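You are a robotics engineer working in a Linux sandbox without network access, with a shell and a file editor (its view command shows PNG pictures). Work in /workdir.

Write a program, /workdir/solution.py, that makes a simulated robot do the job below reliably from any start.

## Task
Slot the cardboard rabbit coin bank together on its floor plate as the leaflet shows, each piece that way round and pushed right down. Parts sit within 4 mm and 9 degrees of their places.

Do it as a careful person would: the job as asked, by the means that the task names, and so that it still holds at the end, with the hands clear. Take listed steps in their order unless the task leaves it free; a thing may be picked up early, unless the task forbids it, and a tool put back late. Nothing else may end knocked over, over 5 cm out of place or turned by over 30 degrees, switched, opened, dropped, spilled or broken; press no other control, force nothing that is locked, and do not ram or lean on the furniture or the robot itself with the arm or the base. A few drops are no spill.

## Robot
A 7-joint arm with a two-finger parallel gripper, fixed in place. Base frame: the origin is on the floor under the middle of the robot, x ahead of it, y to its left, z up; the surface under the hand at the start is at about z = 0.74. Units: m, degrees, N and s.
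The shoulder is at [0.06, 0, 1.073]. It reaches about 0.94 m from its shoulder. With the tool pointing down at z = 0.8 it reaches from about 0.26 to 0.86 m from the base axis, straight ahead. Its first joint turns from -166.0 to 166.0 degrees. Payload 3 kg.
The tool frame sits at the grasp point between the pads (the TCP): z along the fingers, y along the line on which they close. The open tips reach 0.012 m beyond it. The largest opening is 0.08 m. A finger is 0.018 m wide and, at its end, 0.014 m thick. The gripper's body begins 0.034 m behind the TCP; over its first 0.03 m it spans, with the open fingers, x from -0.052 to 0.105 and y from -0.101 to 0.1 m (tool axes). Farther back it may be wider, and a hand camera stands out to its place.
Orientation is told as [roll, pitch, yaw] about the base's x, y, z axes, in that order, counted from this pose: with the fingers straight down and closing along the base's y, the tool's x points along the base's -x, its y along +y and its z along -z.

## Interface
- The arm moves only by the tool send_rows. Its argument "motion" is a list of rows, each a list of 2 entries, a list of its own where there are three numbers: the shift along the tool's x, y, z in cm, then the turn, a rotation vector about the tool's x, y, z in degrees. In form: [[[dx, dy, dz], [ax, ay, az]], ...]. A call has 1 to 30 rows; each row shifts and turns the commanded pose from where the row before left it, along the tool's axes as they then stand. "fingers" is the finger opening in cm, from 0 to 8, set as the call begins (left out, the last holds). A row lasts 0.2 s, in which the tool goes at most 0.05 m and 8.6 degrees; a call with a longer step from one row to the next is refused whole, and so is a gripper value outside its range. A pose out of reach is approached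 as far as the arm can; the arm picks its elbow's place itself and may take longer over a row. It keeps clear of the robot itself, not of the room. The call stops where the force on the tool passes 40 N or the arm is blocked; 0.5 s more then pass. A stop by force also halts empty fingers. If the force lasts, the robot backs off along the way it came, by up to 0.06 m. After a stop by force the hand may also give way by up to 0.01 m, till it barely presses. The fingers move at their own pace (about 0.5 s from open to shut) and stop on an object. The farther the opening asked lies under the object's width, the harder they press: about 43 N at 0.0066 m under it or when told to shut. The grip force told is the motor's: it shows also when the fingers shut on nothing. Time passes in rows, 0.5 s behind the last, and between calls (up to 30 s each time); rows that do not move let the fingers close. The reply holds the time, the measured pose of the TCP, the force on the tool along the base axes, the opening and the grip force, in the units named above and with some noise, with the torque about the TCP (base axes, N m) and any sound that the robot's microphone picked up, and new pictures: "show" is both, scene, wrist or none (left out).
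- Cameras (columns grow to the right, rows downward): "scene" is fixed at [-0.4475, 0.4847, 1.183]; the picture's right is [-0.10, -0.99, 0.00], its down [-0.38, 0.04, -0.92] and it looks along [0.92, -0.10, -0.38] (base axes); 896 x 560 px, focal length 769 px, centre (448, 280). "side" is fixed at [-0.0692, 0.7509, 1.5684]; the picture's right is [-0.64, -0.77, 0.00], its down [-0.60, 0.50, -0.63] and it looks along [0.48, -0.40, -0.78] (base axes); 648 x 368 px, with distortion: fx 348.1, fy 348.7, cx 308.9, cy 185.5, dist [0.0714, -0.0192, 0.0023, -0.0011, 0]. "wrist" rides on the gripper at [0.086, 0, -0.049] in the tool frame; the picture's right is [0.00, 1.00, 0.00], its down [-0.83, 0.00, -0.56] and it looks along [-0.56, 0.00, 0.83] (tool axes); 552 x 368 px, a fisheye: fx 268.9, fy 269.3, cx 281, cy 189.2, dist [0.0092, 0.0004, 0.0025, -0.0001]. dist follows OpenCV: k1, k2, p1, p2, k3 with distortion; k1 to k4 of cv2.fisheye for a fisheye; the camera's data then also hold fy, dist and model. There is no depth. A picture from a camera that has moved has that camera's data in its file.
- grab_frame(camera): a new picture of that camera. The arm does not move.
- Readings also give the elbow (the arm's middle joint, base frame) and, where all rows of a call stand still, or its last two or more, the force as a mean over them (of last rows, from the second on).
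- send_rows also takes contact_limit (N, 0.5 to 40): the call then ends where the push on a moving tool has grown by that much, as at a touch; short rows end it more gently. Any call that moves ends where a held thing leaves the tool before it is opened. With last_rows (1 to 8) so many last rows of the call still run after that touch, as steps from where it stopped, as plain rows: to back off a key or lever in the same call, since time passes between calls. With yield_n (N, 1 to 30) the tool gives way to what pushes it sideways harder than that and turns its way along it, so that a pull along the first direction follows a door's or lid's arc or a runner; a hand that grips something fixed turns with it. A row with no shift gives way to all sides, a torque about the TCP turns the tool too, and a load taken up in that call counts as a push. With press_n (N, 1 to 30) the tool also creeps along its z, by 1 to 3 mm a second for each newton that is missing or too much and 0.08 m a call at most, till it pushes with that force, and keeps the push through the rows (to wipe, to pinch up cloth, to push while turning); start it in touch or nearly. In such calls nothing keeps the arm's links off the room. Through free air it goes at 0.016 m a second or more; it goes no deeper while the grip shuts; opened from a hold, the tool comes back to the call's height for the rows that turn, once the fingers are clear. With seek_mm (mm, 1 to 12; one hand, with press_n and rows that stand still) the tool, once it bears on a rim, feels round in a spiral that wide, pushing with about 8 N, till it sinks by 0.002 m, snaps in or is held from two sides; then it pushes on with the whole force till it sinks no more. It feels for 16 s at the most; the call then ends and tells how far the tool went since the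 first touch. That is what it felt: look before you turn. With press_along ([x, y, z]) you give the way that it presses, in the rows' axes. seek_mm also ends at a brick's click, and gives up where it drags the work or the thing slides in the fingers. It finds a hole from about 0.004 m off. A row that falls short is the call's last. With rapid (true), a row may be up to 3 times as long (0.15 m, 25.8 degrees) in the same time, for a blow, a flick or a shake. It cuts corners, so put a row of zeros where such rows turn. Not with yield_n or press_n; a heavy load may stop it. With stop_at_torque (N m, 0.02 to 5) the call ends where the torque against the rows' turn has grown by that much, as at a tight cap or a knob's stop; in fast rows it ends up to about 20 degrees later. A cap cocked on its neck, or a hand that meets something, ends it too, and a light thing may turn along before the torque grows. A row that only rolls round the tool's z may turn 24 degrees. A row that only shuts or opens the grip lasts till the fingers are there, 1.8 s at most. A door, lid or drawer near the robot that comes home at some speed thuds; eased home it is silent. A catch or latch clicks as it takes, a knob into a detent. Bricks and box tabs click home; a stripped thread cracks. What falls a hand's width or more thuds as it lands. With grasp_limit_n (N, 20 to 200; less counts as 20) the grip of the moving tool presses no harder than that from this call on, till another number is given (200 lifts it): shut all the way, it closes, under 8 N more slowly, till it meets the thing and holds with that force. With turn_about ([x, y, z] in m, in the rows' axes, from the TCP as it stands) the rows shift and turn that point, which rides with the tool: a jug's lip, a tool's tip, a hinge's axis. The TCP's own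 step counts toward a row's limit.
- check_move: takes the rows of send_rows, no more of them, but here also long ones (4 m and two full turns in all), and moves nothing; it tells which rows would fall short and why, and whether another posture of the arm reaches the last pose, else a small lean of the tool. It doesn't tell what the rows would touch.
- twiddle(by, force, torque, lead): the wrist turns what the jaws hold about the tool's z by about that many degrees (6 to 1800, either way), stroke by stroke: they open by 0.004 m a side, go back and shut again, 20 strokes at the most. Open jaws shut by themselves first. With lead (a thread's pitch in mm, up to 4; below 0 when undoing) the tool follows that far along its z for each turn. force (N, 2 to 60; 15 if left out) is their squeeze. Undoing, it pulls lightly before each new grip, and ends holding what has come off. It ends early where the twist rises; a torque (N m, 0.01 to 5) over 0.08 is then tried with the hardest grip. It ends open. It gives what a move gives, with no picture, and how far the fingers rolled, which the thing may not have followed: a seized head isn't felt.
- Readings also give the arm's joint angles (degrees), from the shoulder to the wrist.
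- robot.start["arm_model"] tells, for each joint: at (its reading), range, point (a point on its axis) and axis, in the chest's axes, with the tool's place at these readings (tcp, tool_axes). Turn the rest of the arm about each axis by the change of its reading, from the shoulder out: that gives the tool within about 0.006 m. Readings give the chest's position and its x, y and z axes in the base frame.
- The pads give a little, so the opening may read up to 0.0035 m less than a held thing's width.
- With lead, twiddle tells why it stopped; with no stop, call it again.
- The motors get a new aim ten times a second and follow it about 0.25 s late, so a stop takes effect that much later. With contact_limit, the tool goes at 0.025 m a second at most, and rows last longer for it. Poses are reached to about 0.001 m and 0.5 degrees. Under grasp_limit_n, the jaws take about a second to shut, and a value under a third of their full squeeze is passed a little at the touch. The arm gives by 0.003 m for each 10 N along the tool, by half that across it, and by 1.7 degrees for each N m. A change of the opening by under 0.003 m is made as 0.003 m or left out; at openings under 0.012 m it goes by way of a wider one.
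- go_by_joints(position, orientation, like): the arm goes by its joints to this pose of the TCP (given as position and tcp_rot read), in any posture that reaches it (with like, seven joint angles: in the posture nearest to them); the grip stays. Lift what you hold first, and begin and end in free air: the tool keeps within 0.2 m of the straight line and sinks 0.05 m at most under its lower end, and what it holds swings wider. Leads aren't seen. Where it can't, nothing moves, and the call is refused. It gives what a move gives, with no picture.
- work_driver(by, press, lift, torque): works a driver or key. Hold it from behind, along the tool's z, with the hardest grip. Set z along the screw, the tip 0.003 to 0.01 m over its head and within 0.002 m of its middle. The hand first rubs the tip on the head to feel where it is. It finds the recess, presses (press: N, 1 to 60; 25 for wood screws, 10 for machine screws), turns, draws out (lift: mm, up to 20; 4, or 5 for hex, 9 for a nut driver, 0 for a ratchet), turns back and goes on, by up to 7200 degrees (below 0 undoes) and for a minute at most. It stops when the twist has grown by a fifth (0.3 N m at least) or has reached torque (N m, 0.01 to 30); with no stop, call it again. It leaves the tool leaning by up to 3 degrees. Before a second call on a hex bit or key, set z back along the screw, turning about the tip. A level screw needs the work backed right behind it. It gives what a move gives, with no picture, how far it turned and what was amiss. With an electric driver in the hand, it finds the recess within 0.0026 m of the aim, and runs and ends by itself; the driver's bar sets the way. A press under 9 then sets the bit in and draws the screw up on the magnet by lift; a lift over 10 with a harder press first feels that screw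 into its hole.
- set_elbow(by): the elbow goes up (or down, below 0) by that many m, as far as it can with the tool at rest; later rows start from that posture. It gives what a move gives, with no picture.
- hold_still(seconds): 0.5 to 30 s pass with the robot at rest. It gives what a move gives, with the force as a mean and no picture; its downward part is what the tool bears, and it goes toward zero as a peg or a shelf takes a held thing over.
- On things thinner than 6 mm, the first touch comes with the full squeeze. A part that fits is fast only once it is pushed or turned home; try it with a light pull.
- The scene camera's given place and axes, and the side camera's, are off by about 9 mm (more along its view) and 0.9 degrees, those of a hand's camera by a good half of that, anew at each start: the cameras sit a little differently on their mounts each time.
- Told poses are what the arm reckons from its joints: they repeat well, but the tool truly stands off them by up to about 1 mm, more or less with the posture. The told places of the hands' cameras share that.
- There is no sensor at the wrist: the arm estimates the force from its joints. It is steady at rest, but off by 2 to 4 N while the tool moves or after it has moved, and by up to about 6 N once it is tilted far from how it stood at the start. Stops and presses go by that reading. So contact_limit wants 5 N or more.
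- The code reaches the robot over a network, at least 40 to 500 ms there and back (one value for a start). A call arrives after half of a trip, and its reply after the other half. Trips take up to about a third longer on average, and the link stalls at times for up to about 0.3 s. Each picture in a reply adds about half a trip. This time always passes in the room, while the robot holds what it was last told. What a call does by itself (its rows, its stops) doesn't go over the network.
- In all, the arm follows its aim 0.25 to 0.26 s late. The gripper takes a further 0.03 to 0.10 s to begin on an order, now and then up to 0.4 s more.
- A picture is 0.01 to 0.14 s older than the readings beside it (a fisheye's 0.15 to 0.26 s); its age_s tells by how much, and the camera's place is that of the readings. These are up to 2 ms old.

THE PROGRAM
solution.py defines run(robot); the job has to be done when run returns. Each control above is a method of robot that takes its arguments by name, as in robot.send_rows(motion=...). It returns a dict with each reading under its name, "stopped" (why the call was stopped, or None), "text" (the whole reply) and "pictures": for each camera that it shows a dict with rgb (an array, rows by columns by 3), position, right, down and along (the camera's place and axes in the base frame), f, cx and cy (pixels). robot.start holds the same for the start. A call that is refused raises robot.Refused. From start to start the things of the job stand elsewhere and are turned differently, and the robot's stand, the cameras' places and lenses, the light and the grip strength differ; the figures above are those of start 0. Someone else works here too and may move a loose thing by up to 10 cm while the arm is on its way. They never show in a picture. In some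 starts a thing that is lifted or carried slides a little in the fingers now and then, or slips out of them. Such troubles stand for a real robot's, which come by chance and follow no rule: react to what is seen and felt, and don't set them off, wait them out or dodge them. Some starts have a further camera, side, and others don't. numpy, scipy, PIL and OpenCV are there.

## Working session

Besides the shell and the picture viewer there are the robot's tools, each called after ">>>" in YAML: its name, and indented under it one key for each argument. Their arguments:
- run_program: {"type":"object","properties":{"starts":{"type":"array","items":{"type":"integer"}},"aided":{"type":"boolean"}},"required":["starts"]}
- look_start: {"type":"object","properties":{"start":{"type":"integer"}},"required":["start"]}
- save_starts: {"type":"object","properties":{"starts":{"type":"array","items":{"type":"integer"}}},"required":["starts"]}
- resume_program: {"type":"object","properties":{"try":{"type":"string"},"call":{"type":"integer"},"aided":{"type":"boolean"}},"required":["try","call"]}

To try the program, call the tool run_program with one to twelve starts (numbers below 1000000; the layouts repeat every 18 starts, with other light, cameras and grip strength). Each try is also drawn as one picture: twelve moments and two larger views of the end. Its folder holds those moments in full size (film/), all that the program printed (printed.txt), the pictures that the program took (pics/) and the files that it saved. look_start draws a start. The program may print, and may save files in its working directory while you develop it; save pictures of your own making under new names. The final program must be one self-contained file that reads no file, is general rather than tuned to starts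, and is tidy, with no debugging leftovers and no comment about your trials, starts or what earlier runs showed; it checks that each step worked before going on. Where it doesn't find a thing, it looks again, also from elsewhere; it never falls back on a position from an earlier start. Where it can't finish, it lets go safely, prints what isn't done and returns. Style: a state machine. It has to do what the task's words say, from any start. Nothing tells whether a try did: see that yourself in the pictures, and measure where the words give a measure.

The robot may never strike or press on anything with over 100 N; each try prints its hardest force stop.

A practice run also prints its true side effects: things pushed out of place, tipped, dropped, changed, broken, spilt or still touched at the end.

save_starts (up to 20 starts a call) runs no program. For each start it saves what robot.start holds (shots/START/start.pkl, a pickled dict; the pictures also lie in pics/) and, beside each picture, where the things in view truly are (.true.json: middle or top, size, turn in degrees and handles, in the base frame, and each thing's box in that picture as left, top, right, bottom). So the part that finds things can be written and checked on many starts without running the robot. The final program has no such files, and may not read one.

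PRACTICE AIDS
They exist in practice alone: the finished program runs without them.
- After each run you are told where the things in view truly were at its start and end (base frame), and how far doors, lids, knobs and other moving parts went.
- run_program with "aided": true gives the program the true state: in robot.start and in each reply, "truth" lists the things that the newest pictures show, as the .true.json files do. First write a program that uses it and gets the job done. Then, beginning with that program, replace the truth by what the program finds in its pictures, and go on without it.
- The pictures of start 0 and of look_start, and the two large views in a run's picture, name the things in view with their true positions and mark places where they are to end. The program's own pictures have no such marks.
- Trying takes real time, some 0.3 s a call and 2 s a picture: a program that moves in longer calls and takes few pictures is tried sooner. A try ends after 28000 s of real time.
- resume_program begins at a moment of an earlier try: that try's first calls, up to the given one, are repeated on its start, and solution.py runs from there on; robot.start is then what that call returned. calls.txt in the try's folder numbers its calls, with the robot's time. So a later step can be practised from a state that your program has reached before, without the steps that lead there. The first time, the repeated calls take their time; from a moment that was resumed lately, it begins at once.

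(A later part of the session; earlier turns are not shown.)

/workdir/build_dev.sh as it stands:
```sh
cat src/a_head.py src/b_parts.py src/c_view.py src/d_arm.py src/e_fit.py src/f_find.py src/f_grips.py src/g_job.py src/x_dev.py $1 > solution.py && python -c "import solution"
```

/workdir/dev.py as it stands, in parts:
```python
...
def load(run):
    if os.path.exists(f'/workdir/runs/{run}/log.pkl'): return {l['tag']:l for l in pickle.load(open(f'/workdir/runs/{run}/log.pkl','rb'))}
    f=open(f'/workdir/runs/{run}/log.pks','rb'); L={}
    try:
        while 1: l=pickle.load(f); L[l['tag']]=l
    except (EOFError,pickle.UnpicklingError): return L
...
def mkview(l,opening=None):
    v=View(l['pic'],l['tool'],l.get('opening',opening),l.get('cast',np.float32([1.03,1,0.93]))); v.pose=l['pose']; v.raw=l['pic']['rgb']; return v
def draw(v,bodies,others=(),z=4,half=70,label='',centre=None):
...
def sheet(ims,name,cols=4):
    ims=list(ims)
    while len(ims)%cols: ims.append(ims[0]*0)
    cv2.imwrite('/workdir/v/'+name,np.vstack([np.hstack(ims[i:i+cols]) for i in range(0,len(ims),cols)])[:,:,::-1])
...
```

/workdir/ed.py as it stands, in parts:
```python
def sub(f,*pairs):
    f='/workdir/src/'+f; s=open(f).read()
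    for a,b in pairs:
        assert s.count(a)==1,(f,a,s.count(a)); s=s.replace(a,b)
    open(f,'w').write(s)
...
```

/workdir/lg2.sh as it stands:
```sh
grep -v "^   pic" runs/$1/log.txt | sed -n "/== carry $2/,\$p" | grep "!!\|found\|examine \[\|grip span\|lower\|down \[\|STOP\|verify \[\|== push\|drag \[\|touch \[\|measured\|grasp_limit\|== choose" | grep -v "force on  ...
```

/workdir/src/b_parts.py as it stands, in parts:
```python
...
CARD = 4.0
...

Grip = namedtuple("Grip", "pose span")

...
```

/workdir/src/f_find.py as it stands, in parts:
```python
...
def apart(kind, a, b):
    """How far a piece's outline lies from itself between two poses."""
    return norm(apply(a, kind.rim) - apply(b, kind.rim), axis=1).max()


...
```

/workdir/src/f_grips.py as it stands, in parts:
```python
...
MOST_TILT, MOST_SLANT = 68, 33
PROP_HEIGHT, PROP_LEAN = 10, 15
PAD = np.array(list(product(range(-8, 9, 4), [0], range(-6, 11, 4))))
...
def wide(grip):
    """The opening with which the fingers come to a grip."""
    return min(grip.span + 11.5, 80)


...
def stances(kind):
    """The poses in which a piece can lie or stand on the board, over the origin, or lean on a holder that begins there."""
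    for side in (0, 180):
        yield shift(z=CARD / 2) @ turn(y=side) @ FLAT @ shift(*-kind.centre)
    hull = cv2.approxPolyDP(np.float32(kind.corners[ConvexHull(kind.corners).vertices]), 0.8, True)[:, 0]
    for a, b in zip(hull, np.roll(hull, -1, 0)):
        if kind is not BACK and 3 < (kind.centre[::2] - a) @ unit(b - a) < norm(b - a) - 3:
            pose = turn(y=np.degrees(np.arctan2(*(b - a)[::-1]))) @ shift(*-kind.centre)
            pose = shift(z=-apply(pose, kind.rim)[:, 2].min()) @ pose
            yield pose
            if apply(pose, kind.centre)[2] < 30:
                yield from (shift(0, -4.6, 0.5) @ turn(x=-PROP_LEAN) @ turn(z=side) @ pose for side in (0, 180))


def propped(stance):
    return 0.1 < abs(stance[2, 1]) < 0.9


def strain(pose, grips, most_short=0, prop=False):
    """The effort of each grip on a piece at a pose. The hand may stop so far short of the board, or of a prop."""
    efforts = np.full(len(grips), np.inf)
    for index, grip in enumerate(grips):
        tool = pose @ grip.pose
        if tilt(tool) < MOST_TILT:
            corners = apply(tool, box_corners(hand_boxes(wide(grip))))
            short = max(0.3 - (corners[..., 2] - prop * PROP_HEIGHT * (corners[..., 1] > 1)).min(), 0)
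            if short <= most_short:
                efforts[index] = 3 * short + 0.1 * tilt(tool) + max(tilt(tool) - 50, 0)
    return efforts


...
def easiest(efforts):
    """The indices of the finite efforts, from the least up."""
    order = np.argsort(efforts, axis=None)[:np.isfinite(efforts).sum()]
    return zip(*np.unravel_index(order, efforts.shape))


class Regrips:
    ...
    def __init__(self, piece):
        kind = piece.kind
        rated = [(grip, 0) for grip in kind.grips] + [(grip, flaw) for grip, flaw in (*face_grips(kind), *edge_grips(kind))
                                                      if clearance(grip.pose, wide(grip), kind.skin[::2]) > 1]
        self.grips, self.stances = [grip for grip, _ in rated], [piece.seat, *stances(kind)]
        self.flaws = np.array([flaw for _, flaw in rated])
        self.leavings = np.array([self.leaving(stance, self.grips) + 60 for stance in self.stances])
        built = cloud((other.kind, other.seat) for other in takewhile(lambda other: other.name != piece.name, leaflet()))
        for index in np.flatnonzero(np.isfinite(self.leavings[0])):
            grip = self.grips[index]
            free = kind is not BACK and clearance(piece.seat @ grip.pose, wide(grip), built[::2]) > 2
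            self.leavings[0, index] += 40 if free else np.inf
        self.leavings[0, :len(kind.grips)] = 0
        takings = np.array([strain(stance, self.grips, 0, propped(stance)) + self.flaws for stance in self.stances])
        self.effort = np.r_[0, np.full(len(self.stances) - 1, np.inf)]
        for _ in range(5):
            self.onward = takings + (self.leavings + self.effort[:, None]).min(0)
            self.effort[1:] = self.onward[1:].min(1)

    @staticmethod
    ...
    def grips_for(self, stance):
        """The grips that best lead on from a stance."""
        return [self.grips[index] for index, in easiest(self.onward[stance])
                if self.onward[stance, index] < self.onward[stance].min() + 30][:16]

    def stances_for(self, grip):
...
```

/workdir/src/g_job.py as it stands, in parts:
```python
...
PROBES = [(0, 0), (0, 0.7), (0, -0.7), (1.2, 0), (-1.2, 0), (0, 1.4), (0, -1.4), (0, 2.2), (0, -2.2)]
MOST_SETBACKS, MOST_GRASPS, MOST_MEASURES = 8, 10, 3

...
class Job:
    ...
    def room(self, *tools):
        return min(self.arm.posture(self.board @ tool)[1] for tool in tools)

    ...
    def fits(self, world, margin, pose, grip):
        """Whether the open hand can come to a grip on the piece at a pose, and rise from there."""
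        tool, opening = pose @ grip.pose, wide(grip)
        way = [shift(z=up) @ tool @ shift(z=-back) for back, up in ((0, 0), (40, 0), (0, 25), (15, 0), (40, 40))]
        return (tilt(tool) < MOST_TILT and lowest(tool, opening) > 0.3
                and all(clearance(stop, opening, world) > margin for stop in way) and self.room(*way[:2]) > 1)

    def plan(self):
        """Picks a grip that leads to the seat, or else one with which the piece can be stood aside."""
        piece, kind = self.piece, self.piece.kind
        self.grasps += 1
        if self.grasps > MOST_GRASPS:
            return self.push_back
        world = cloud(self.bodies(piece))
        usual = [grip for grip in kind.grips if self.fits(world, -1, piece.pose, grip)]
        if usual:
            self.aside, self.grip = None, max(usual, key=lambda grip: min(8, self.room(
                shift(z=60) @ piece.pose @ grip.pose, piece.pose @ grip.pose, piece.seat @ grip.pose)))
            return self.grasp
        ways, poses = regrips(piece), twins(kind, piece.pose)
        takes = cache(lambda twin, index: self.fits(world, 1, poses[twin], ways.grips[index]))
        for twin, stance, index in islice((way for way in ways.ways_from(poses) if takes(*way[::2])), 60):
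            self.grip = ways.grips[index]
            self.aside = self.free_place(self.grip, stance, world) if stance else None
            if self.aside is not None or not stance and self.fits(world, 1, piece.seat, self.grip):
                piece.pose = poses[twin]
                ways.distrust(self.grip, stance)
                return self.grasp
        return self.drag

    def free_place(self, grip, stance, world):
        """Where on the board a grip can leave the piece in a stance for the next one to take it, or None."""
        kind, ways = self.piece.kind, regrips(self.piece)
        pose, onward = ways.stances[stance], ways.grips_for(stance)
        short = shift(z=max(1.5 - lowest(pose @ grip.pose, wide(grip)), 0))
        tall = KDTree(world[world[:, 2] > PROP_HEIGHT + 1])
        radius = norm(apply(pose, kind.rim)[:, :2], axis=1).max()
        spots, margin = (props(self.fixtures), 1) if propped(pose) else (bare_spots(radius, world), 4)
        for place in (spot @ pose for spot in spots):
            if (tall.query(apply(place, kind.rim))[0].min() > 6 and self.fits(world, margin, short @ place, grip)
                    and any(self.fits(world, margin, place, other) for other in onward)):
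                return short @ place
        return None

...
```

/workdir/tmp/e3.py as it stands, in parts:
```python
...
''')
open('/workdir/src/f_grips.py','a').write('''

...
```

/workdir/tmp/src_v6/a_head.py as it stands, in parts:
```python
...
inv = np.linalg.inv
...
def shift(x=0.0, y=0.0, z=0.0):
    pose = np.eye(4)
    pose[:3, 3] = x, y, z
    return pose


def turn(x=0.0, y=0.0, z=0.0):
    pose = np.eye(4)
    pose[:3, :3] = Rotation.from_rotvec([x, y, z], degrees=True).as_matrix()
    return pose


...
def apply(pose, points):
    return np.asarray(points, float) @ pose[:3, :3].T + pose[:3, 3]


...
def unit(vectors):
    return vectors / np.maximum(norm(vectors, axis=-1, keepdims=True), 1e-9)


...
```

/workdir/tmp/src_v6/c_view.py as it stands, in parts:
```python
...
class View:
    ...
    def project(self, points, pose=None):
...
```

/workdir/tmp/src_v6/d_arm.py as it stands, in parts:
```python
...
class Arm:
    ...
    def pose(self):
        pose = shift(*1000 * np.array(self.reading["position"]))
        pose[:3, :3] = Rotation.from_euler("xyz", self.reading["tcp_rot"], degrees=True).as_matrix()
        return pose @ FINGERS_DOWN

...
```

View /workdir/v/w.png

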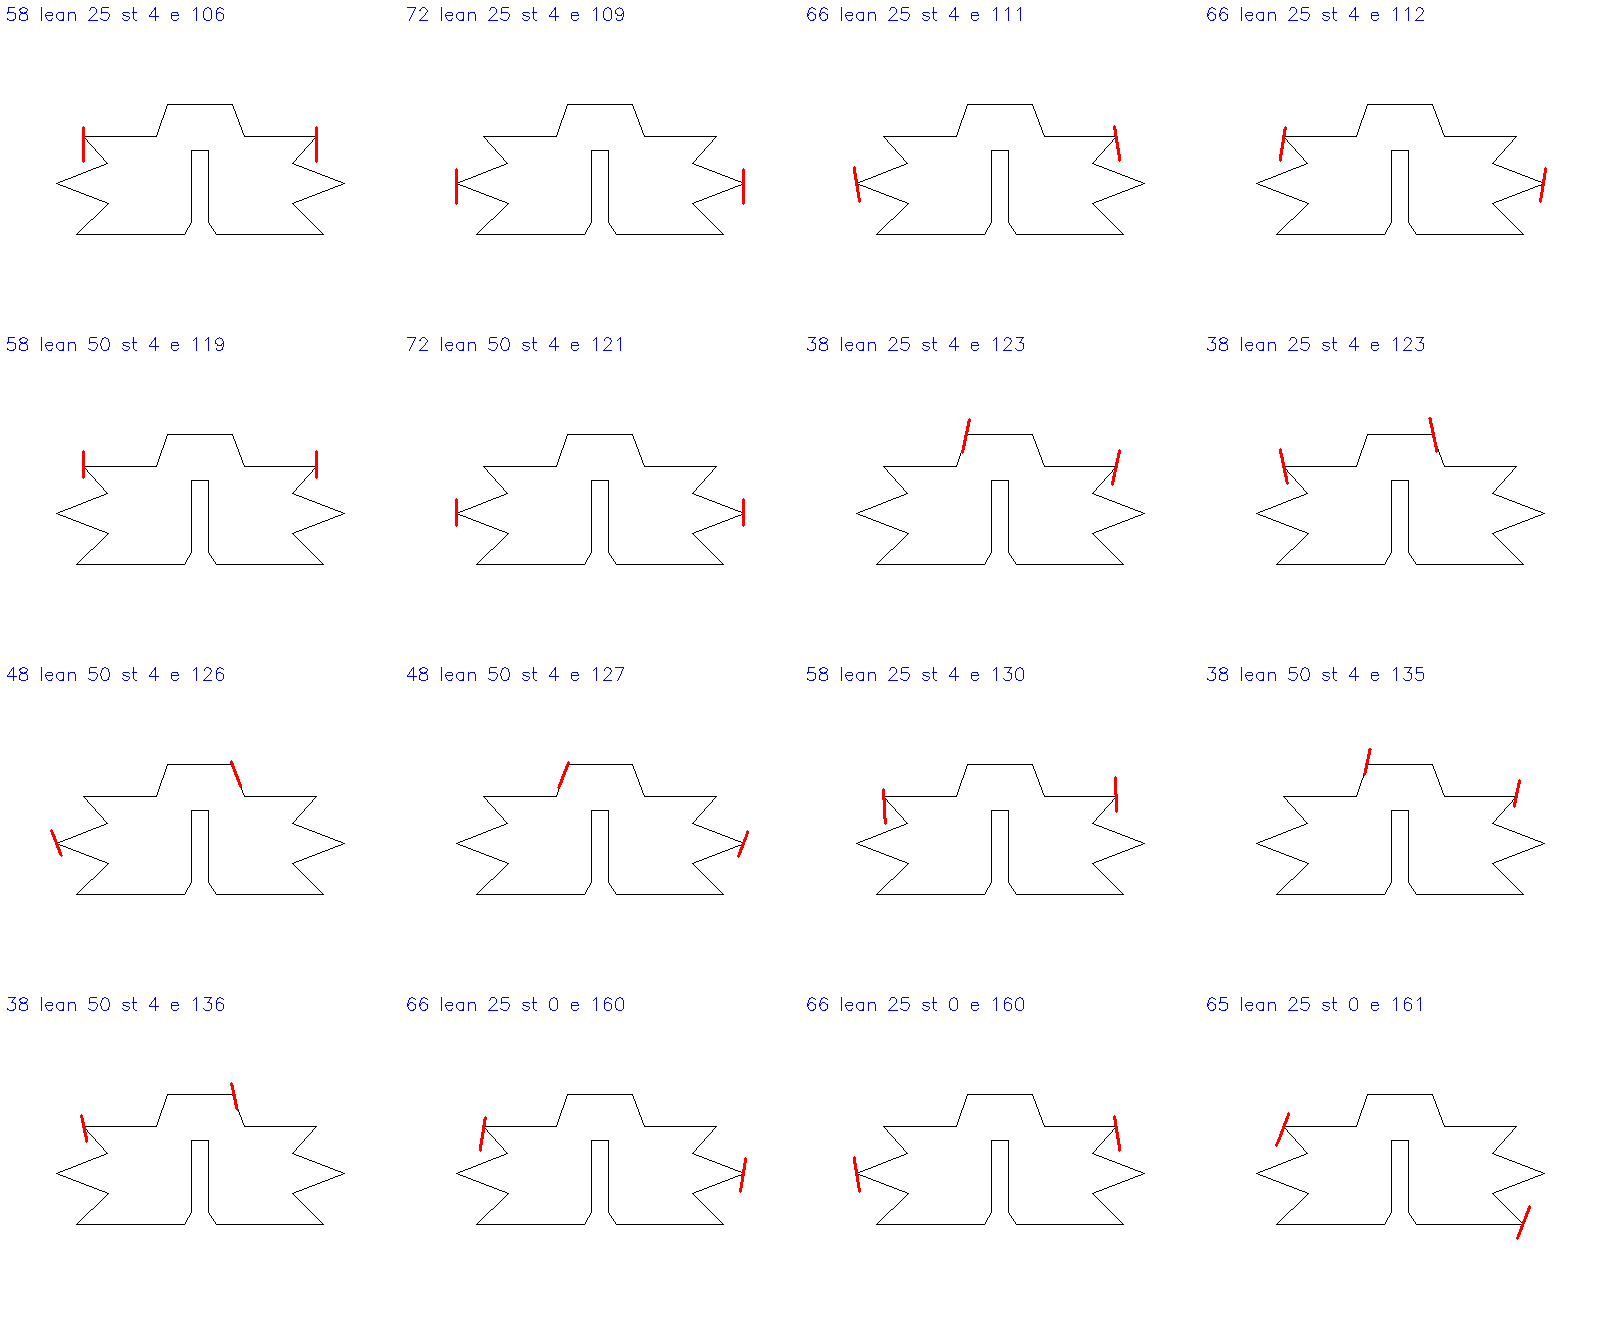

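```bash
cd /workdir && export OMP_NUM_THREADS=1 && sh lg2.sh 036_start405 "far paw" 24; cat t_crop.py t_loose2.py; ls runs/036_start405 runs/036_start402
```

```text
 call 19 {'show': 'wrist'} t 952 F [-1.2, -0.7, -0] w 0 29 STOP . !! .
  -0.12 0.38 [ 160 -156 19] n [ -6 100 0]

from dev import *
import sys
ims=[]
for a in sys.argv[1:]:
    run,tags,xyz=a.split(':'); L=load(run)
    for t in tags.split(','):
        v=mkview(L[t]); ims.append(draw(v,[],z=2,half=80,label=run[-3:]+' '+t,centre=v.project(np.array(eval(xyz),float))))
sheet(ims,'crop.png',5)
from dev import *
import sys,time
from multiprocessing import Pool
def known(l,i):
    H=[holder(p.kind,rest(n)) for n,p in enumerate(KIT)]; H=sum(H,[]) if isinstance(H[0],list) else H
    return STOPS+H+[(p.kind,P) for n,(p,P) in enumerate(zip(leaflet(),l['poses'])) if P is not None and n-1!=i]
def one(f):
    i,ls,(x,y),T=pickle.load(open(f,'rb')); k=KIT[i].kind; t=time.time(); vs=[mkview(l) for l in ls]
    find_loose(vs,k,known(ls[-1],i),(x-140,y-140,0),(x+140,y+140,210),[rest(i)]+[shift(z=h)@KIT[i].seat for h in np.arange(0,k.entry+8,5)],0.45)
    F=[(r,norm(middle(k,P)-T)) for r,P in find_loose.fits]; tol=4+3*(k in(EAR,CARROT,MUZZLE,FOOT,PAW,TAIL,WHISKERS,FACE))
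    ok=bool(F) and F[0][1]<tol
    return ok,'%s %-14s %-8s %s %s'%('ok ' if ok else 'BAD',f[8:-4],KIT[i].name[-8:],T.round().astype(int),' '.join('%.2f/%.2f@%.0f'%(r,r.share,d) for r,d in F[:1 if ok else 3])),float(F[0][0]) if F else 0,time.time()-t
if __name__=='__main__':
    fs=sorted(glob.glob('tmp/eps/*%s*.pkl'%(sys.argv[1] if sys.argv[1:] else '')))
    R=Pool(2).map(one,fs,1)
    print('\n'.join(r[1] for r in R if not r[0] or r[2]<0.9)); print(sum(r[0] for r in R),'of',len(R),'t',np.mean([r[3] for r in R]).round(1))
runs/036_start402:
calls.txt
film
film.png
log.pks
log.txt
pics
printed.txt
solution.py

runs/036_start405:
calls.txt
film
film.png
log.pks
log.txt
pics
printed.txt
solution.py
```

```bash
cd /workdir && export OMP_NUM_THREADS=1 && cat > t_x.py <<'E'
from dev import *
for run,i,b in (('036_start405',8,(523,377,765)),('036_start402',6,(449,501,769))):
    L=load(run); tags=[t for t in L if t.startswith('%d search'%i)]; print(len(tags))
    l=L[tags[0]]; v=mkview(l); board=v.told@l['E']@inv(v.pose)
    print(apply(inv(board),b), [ (t['name'],apply(inv(board),1000*np.array(t.get('middle',t.get('top')))).round()) for t in l['truth'] if ('paw' if i==8 else 'foot') in t['name']])
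    for t in tags:
        print(t[8:],[apply(inv(board),1000*np.array(q.get('middle',q.get('top')))).round().tolist() for q in L[t]['truth'] if ('paw' if i==8 else 'foot') in q['name']],end=' ') if t in tags[:10:3] else 0
    print()
E
python t_x.py
```

```text
56Traceback (most recent call last):
  File "/workdir/t_x.py", line 5, in <module>
    print(apply(inv(board),b), [ (t['name'],apply(inv(board),1000*np.array(t.get('middle',t.get('top')))).round()) for t in l['truth'] if ('paw' if i==8 else 'foot') in t['name']])
                                                             ~~~~^~~~~~~~~~~~~~~~~~~~~~~~~~~~~~~~~~~~~~~
TypeError: unsupported operand type(s) for *: 'int' and 'NoneType'
```

```bash
cd /workdir && export OMP_NUM_THREADS=1 && cat > t_x.py <<'E'
from dev import *
for run,i,b in (('036_start405',8,(523,377,765)),('036_start402',6,(449,501,769))):
    L=load(run); tags=[t for t in L if t.startswith('%d search'%i)]; print(len(tags))
    l=L[tags[0]]; v=mkview(l); board=v.told@l['E']@inv(v.pose)
    print(apply(inv(board),b), [t for t in l['truth'] if ('paw' if i==8 else 'foot') in str(t)])
E
python t_x.py
```

```text
56
[ 47.3  -44.4   18.03] [{'name': 'front paw', 'centre': [0.523, 0.377, 0.768], 'size': [0.052, 0.004, 0.038], 'yaw': -45.0, 'tilt': 30, 'foot_top_z': [0.739, 0.798]}, {'name': 'front paw', 'centre': [0.586, 0.152, 0.768], 'size': [0.052, 0.004, 0.038], 'yaw': -45.0, 'tilt': 0, 'foot_top_z': [0.749, 0.787]}]
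58
[-85.06 -11.05  22.02] [{'name': 'rabbit flank', 'centre': [0.541, 0.464, 0.788], 'size': [0.116, 0.004, 0.081], 'yaw': -45.0, 'tilt': 0, 'foot_top_z': [0.747, 0.828]}, {'name': 'rabbit flank', 'centre': [0.503, 0.425, 0.788], 'size': [0.116, 0.004, 0.081], 'yaw': -45.0, 'tilt': 0, 'foot_top_z': [0.747, 0.828]}, {'name': 'rabbit chest', 'centre': [0.491, 0.476, 0.81], 'size': [0.126, 0.004, 0.11], 'yaw': -135.0, 'tilt': 0, 'foot_top_z': [0.755, 0.865]}, {'name': 'rabbit rump', 'centre': [0.544, 0.422, 0.803], 'size': [0.086, 0.004, 0.096], 'yaw': -135.0, 'tilt': 0, 'foot_top_z': [0.755, 0.851]}, {'name': 'hind foot', 'centre': [0.449, 0.503, 0.769], 'size': [0.06, 0.004, 0.028], 'yaw': -45.0, 'tilt': 0, 'foot_top_z': [0.755, 0.783]}, {'name': 'hind foot', 'centre': [0.221, 0.519, 0.763], 'size': [0.06, 0.004, 0.028], 'yaw': -45.0, 'tilt': 0, 'foot_top_z': [0.749, 0.777]}, {'name': 'rabbit tail', 'centre': [0.555, 0.41, 0.829], 'size': [0.054, 0.004, 0.044], 'yaw': -45.0, 'tilt': 2, 'foot_top_z': [0.807, 0.852]}, {'name': 'front paw', 'centre': [0.518, 0.222, 0.768], 'size': [0.052, 0.004, 0.038], 'yaw': -45.0, 'tilt': 0, 'foot_top_z': [0.748, 0.787]}, {'name': 'front paw', 'centre': [0.581, 0.158, 0.768], 'size': [0.052, 0.004, 0.038], 'yaw': -45.0, 'tilt': 0, 'foot_top_z': [0.748, 0.787]}, {'name': 'rabbit carrot', 'centre': [0.256, 0.597, 0.763], 'size': [0.12, 0.004, 0.028], 'yaw': -45.0, 'tilt': 0, 'foot_top_z': [0.749, 0.777]}, {'name': 'rabbit muzzle', 'centre': [0.394, 0.572, 0.788], 'size': [0.082, 0.004, 0.078], 'yaw': -45.0, 'tilt': 0, 'foot_top_z': [0.748, 0.827]}, {'name': 'rabbit face', 'centre': [0.305, 0.661, 0.783], 'size': [0.08, 0.004, 0.068], 'yaw': -45.0, 'tilt': 0, 'foot_top_z': [0.749, 0.817]}, {'name': 'whisker piece', 'centre': [0.666, 0.187, 0.765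], 'size': [0.072, 0.004, 0.032], 'yaw': -45.0, 'tilt': 0, 'foot_top_z': [0.749, 0.781]}, {'name': 'rabbit ear', 'centre': [0.648, 0.318, 0.793], 'size': [0.031, 0.004, 0.091], 'yaw': -45.0, 'tilt': 15, 'foot_top_z': [0.745, 0.841]}, {'name': 'rabbit ear', 'centre': [0.708, 0.258, 0.793], 'size': [0.031, 0.004, 0.091], 'yaw': -45.0, 'tilt': 15, 'foot_top_z': [0.745, 0.841]}, {'name': 'slotted rabbit back', 'centre': [0.517, 0.449, 0.823], 'size': [0.071, 0.058, 0.004], 'yaw': 135.0, 'tilt': 0, 'foot_top_z': [0.821, 0.825]}]
```

```bash
cd /workdir && export OMP_NUM_THREADS=1 && python t_crop.py "036_start405:8 search0,8 search1,8 search2,8 search3,8 search4:47,-44,20" "036_start402:6 search0,6 search1,6 search2,6 search3,6 search4:-85,-11,22"
```

```text
(no output)
```

View /workdir/v/crop.png

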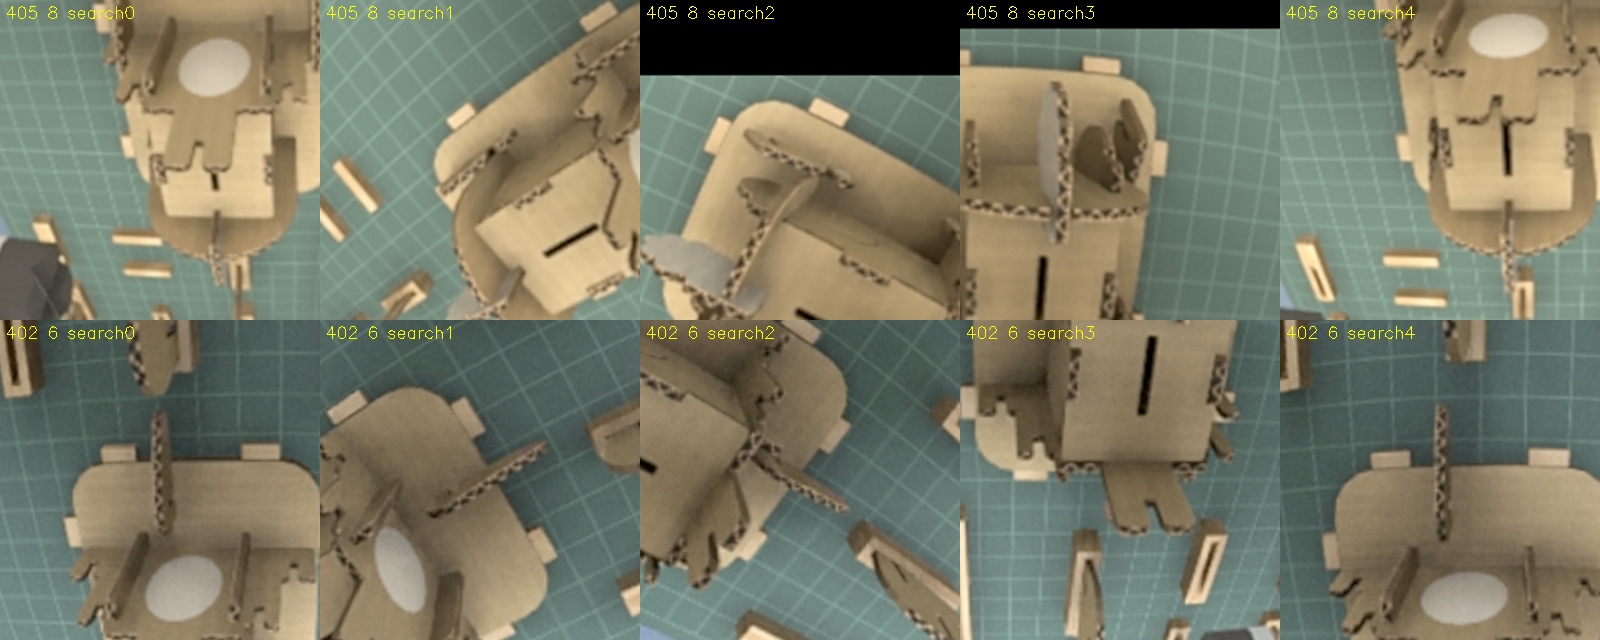

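```bash
cd /workdir && export OMP_NUM_THREADS=1 && cat t_eps.py; ls tmp/eps | wc -l
```

```text
from dev import *
import re,sys
NAME={'flank':'rabbit flank','chest':'rabbit chest','rump':'rabbit rump','back':'slotted rabbit back','tail':'rabbit tail','foot':'hind foot','paw':'front paw','carrot':'rabbit carrot','muzzle':'rabbit muzzle','face':'rabbit face','whiskers':'whisker piece','ear':'rabbit ear'}
os.makedirs('tmp/eps',exist_ok=True)
for run in sorted(sum((glob.glob('runs/%s*'%a) for a in sys.argv[1:]),[])):
    L=load(run[5:]); groups=[]; cur=None
    for l in open(run+'/log.txt'):
        if l.startswith('== '): cur=[] if l.startswith('== search') else None; groups+=[cur] if cur is not None else []
        elif l.startswith('   pic') and cur is not None: cur.append(l[7:].strip())
    seen=[]
    for g in groups:
        if len(g)<2 or not L[g[-1]].get('truth'): continue
        ls=[L[t] for t in g]; l=ls[-1]; i=int(g[0].split()[0]); k=KIT[i].kind; v=mkview(l); B=l['pose']@inv(v.told@l['E'])
        others=[middle(p.kind,P) for n,(p,P) in enumerate(zip(KIT,l['poses'][1:])) if n!=i and p.kind is k]
        T=[apply(B,1000*np.array(t['centre'])) for t in l['truth'] if t['name']==NAME[KIT[i].name.split()[-1]]]
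        if not T: continue
        T=max(T,key=lambda c:min([norm(c-o) for o in others],default=0))
        spot=np.median([x['pose'][:2,3]+x['pose'][:2,2]*(20-x['pose'][2,3])/x['pose'][2,2] for x in ls],0)
        if abs(T[:2]-spot).max()>115 or any(n==i and norm(T-c)<5 for n,c in seen): continue
        if T[2]<4 and abs(T[0])<80 and -175<T[1]<-110: continue
        seen.append((i,T))
        pickle.dump((i,ls,spot,T),open('tmp/eps/%s_%s.pkl'%(run[5:].replace('_start','_'),g[0].replace(' search','_')),'wb'))
72
```

```bash
cd /workdir && export OMP_NUM_THREADS=1 && python t_eps.py 033 034 035 036 031; ls tmp/eps | wc -l; python - <<'E'
import pickle,glob
n=0
for f in sorted(glob.glob('tmp/eps/*.pkl')):
    i,ls,s,T=pickle.load(open(f,'rb'))
    if abs(T[0])<105 and abs(T[1])<80: print(f[8:-4],T.round(),len(ls),end=' | '); n+=1
print(n)
E
time python t_loose2.py
```

```text
139
027_404_8_0 [-65.  37.  39.] 4 | 027_405_8_0 [-66.  36.  38.] 4 | 027_410_10_0 [-61.   7.  71.] 5 | 029_400_6_0 [-24.  50.  18.] 4 | 029_404_5_0 [55.  1. 93.] 5 | 030_400_12_0 [-85. -10.  11.] 6 | 030_402_8_0 [  0. -19.  90.] 4 | 030_403_0_0 [-65.  46.  48.] 4 | 030_404_10_0 [-63.  -1.  65.] 6 | 030_404_4_0 [ 82. -21.  10.] 5 | 030_410_0_0 [ 5. 27. 41.] 4 | 030_411_1_0 [  7. -13.  43.] 5 | 036_400_8_4 [ 35. -78.   6.] 5 | 036_401_6_0 [-102.  -30.   19.] 4 | 036_401_7_0 [-86. -69.  14.] 6 | 036_402_6_0 [-87. -10.  22.] 4 | 036_403_13_46 [-79.  -1. 106.] 5 | 036_405_8_0 [ 47. -45.  21.] 4 | 18
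Still running in the background as job /tmp/bash_jobs.1000/c6a73ea85826 (pid 29430).
```

```bash
cd /workdir && export OMP_NUM_THREADS=1 && cp -r src tmp/src_v7 && cat > tmp/e1.py <<'E'
from ed import *
sub('src/b_parts.py',
 ('Grip = namedtuple("Grip", "pose span")','Grip = namedtuple("Grip", "pose span slack", defaults=[11.5])'))
sub('src/f_grips.py',
 ('min(grip.span + 11.5, 80)','min(grip.span + grip.slack, 80)'),
 ('PROP_HEIGHT, PROP_LEAN = 10, 15','PROP_HEIGHT, PROP_LEAN, TOP_HEAVY = 10, 15, 17'),
 ('[2] < 30:\n','[2] < TOP_HEAVY:\n'),
 ('''def strain(pose''','''def usual_grips(kind, pose):
    """A piece's own grips, each with the pose at which it takes the piece. One that leans
    a little is also taken as upright on its lower edge, since the closing fingers set it so."""
    options = [(pose, grip) for grip in kind.grips]
    normal, rim = pose[:3, 1], apply(pose, kind.rim)
    if 0.05 < abs(normal[2]) < 0.55:
        foot = rim[rim[:, 2].argmin()]
        stood = shift(*foot) @ turn(*np.degrees(np.cross(normal, unit(normal * (1, 1, 0))))) @ shift(*-foot) @ pose
        options += [(stood, grip._replace(slack=grip.slack + 2 * apart(kind, pose, stood)))
                    for grip in kind.grips if grip.span == CARD]
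    return options


def strain(pose'''),
 ('''        for _ in range(5):
            self.onward = takings + (self.leavings + self.effort[:, None]).min(0)
            self.effort[1:] = self.onward[1:].min(1)
''','''        direct = [min(strain(pose, [grip], 0, propped(stance))[0] for pose, grip in usual_grips(kind, stance))
                  for stance in self.stances]
        for _ in range(5):
            self.onward = takings + (self.leavings + self.effort[:, None]).min(0)
            self.effort[1:] = np.minimum(self.onward.min(1), direct)[1:]
'''),
 ('''        return [self.grips[index] for index, in easiest(self.onward[stance])
                if self.onward[stance, index] < self.onward[stance].min() + 30][:16]
''','''        return [self.grips[index] for index, in easiest(self.onward[stance])
                if self.onward[stance, index] < self.effort[stance] + 30][:16]
'''),
)
sub('src/g_job.py',
 ('MOST_MEASURES = 8, 10, 3','MOST_MEASURES = 14, 20, 3'),
 ('''        usual = [grip for grip in kind.grips if self.fits(world, -1, piece.pose, grip)]
        if usual:
            self.aside, self.grip = None, max(usual, key=lambda grip: min(8, self.room(
                shift(z=60) @ piece.pose @ grip.pose, piece.pose @ grip.pose, piece.seat @ grip.pose)))
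            return self.grasp
''','''        usual = [option for option in usual_grips(kind, piece.pose) if self.fits(world, -1, *option)]
        if usual:
            piece.pose, self.grip = max(usual, key=lambda option: self.ease(*option))
            self.aside = None
            return self.grasp
'''),
 ('''    def plan(self):''','''    def ease(self, pose, grip):
        return min(8, self.room(shift(z=60) @ pose @ grip.pose, pose @ grip.pose, self.piece.seat @ grip.pose))

    def plan(self):'''),
 ('''            if (tall.query(apply(place, kind.rim))[0].min() > 6 and self.fits(world, margin, short @ place, grip)
                    and any(self.fits(world, margin, place, other) for other in onward)):
''','''            options = usual_grips(kind, place) + [(place, other) for other in onward]
            if (tall.query(apply(place, kind.rim))[0].min() > 6 and self.fits(world, margin, short @ place, grip)
                    and any(self.fits(world, margin, *option) for option in options)):
'''),
)
E
sleep 200; cat /tmp/bash_jobs.1000/c6a73ea85826/stdout | tail -40
```

```text
ok  029_404_5_0    tail     [55  1 93] 0.75/0.59@1
BAD 030_400_12_0   face     [-85 -10  11] 0.78/0.34@24
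ok  030_401_2_0    chest    [185  79  57] 0.82/0.62@1
BAD 030_401_6_0    far foot [-114  -83   26] 1.25/0.57@7 1.18/0.56@6 1.11/0.57@6
BAD 030_402_6_12   far foot [-179 -196    1] 1.06/0.38@18 0.98/0.36@16 0.93/0.33@12
BAD 030_402_8_0    far paw  [  0 -19  90] -0.17/0.33@222
BAD 030_403_0_0    ar flank [-65  46  48] 0.82/0.37@127
ok  030_404_10_0   carrot   [-63  -1  65] 0.79/0.73@1
BAD 030_404_13_0   whiskers [290 -79  18] 
BAD 030_404_4_0    back     [ 82 -21  10] 0.37/0.37@109
BAD 030_405_8_0    far paw  [ 116 -128   13] 1.69/0.81@7 1.23/0.51@6 1.21/0.55@6
BAD 030_405_8_5    far paw  [ -49 -140   13] 1.82/0.89@7 1.17/0.48@6 1.04/0.46@6
BAD 030_405_9_0    near paw [ 236 -175   11] 1.47/0.74@7 1.05/0.45@6
ok  030_410_0_0    ar flank [ 5 27 41] 0.81/0.75@0
ok  030_410_13_0   whiskers [290 -80  18] 0.34/0.41@7
BAD 030_410_7_21   ear foot [-101 -221   -1] -0.03/0.47@170
ok  030_411_1_0    ar flank [  7 -13  43] 0.62/0.61@2
BAD 036_400_7_10   ear foot [332 -80  19] 1.53/0.83@15 1.28/0.58@15 1.19/0.36@16
BAD 036_400_7_15   ear foot [337 -71  10] 1.29/0.52@14 1.09/0.37@7 1.06/0.38@6
BAD 036_400_7_20   ear foot [318 -47   2] 1.49/0.64@15 1.32/0.48@15 1.14/0.34@23
BAD 036_400_7_30   ear foot [390 -48   2] 1.20/0.34@15
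BAD 036_400_8_14   far paw  [ 162 -169   13] 0.91/0.71@8 0.55/0.45@7 0.55/0.36@8
BAD 036_400_8_4    far paw  [ 35 -78   6] 1.47/0.74@7 0.94/0.36@6
BAD 036_400_9_52   near paw [ 283 -158   13] 1.42/0.78@7 1.19/0.55@107 1.11/0.48@106
BAD 036_401_6_0    far foot [-102  -30   19] 0.83/0.36@216 0.71/0.46@223 -0.04/0.46@145
BAD 036_401_8_0    far paw  [ 101 -102   13] 1.73/0.85@7 1.29/0.54@6 1.20/0.52@6
BAD 036_401_8_5    far paw  [ -49 -139   13] 1.79/0.88@7 1.27/0.54@6 1.11/0.52@6
BAD 036_401_9_18   near paw [ 252 -169   13] 0.96/0.76@8 0.59/0.41@8 0.51/0.45@6
BAD 036_401_9_24   near paw [ -49 -139   13] 1.78/0.86@7 1.25/0.52@6 1.08/0.48@6
BAD 036_402_6_0    far foot [-87 -10  22] -0.03/0.47@170
BAD 036_402_8_0    far paw  [ 119 -132   13] 1.71/0.85@7 1.26/0.57@7 1.23/0.56@7
BAD 036_402_8_5    far paw  [ -50 -139   13] 1.77/0.86@7 1.30/0.59@6 1.10/0.53@5
ok  036_403_13_46  whiskers [-79  -1 106] 0.53/0.49@1
ok  036_403_6_0    far foot [-159 -159   16] 0.49/0.48@5
BAD 036_403_9_0    near paw [  9 -81   2] 1.81/0.94@7 1.18/0.43@7
BAD 036_403_9_22   near paw [   0 -139   13] 1.80/0.89@7 1.31/0.62@6 1.19/0.50@6
ok  036_404_13_0   whiskers [290 -80  19] 0.43/0.41@3
ok  036_405_6_0    far foot [-160 -160   16] 0.48/0.47@6
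BAD 036_405_8_0    far paw  [ 47 -45  21] -0.14/0.36@159
102 of 139 t 9.0
```

```bash
cd /workdir && export OMP_NUM_THREADS=1 && PYTHONPATH=. python tmp/e1.py && cat > t_fl.py <<'E'
from dev import *
import sys
from t_loose2 import known
def speckle(view,bodies):
    spots=cv2.morphologyEx(view.grey,cv2.MORPH_BLACKHAT,np.ones((5,5)))
    lines=np.max([cv2.morphologyEx(spots,cv2.MORPH_OPEN,k) for k in LINES],0)
    s=cv2.GaussianBlur((spots-lines)*(1-view.green)*(1-view.fingers),(0,0),1.5)
    return s
LINES=[cv2.line(np.zeros((9,9),np.uint8),(int(round(4-4*np.cos(a))),int(round(4-4*np.sin(a)))),(int(round(4+4*np.cos(a))),int(round(4+4*np.sin(a)))),1) for a in np.radians(np.arange(0,180,15))]
ims=[]
for e in sys.argv[1:]:
    i,ls,spot,T=pickle.load(open('tmp/eps/%s.pkl'%e,'rb'))
    row=[];row2=[]
    for l in (ls+ls)[:5]:
        v=mkview(l); c=v.project(T); row.append(draw(v,[],z=2,half=70,label=e,centre=c))
        s=speckle(v,None); v.raw=np.uint8(np.clip(s/0.15,0,1)**(1/.7)*255)[...,None].repeat(3,2); row2.append(draw(v,[],z=2,half=70,centre=c))
    ims+=row+row2
sheet(ims,'crop.png',5)
E
python t_fl.py 036_405_8_0 030_404_4_0 030_400_12_0
```

```text
Traceback (most recent call last):
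  File "/workdir/tmp/e1.py", line 2, in <module>
    sub('src/b_parts.py',
    ~~~^^^^^^^^^^^^^^^^^^
  File "/workdir/ed.py", line 2, in sub
    f='/workdir/src/'+f; s=open(f).read()
                           ~~~~^^^
FileNotFoundError: [Errno 2] No such file or directory: '/workdir/src/src/b_parts.py'
python3.13: can't open file '/workdir/t_fl.py': [Errno 2] No such file or directory
```

View /workdir/v/crop.png

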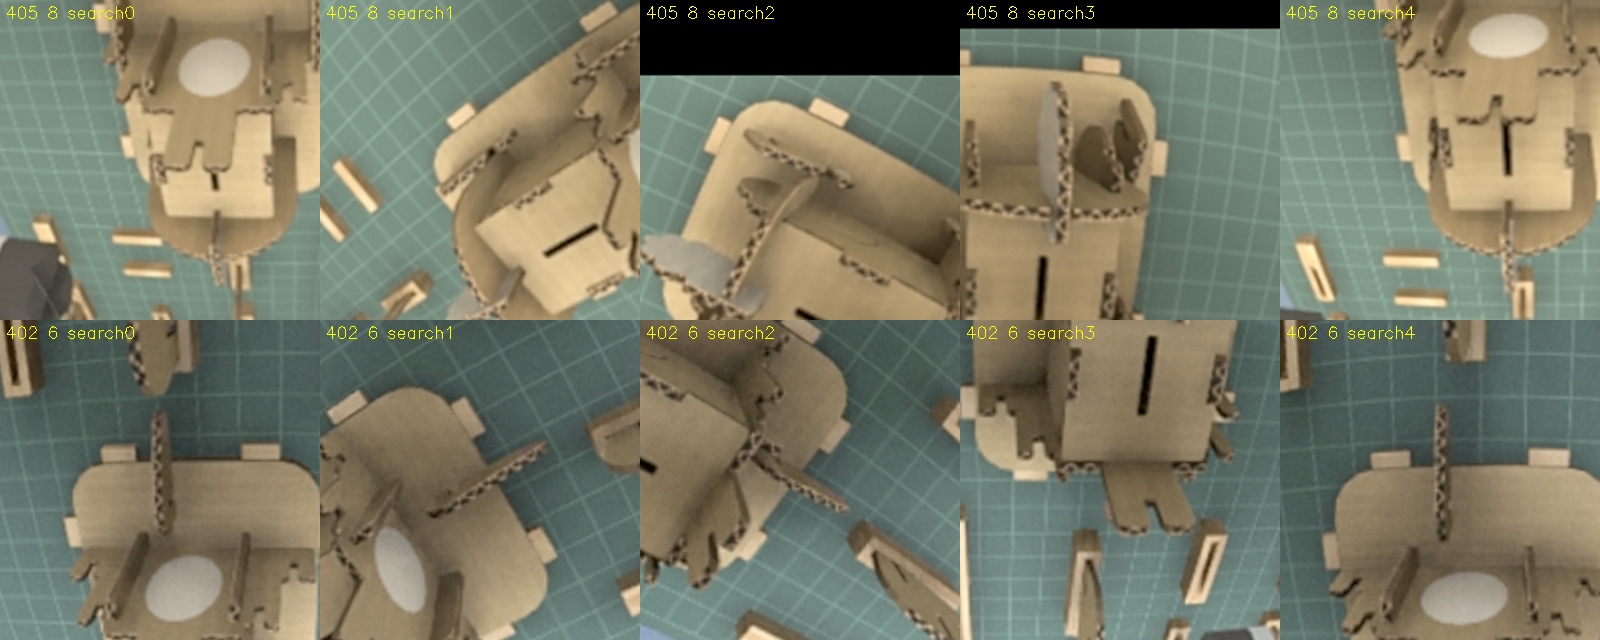

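```bash
cd /workdir && export OMP_NUM_THREADS=1 && sed -i "s#'src/#'#" tmp/e1.py && PYTHONPATH=. python tmp/e1.py; cat > t_fl.py <<'E'
from dev import *
import sys
from t_loose2 import known
def speckle(view,bodies):
    spots=cv2.morphologyEx(view.grey,cv2.MORPH_BLACKHAT,np.ones((5,5)))
    s=cv2.GaussianBlur(spots*(1-view.green)*(1-view.fingers),(0,0),1.2)
    return s
ims=[]
for e in sys.argv[1:]:
    i,ls,spot,T=pickle.load(open('tmp/eps/%s.pkl'%e,'rb'))
    row=[];row2=[]
    for l in (ls+ls)[:5]:
        v=mkview(l); c=v.project(T); row.append(draw(v,[],z=2,half=70,label=e,centre=c))
        s=speckle(v,None); v.raw=np.uint8(np.clip(s/0.2,0,1)**(1/.7)*255)[...,None].repeat(3,2); row2.append(draw(v,[],z=2,half=70,centre=c))
    ims+=row+row2
sheet(ims,'crop.png',5)
E
python t_fl.py 036_405_8_0 030_404_4_0 030_400_12_0
```

```text
(no output)
```

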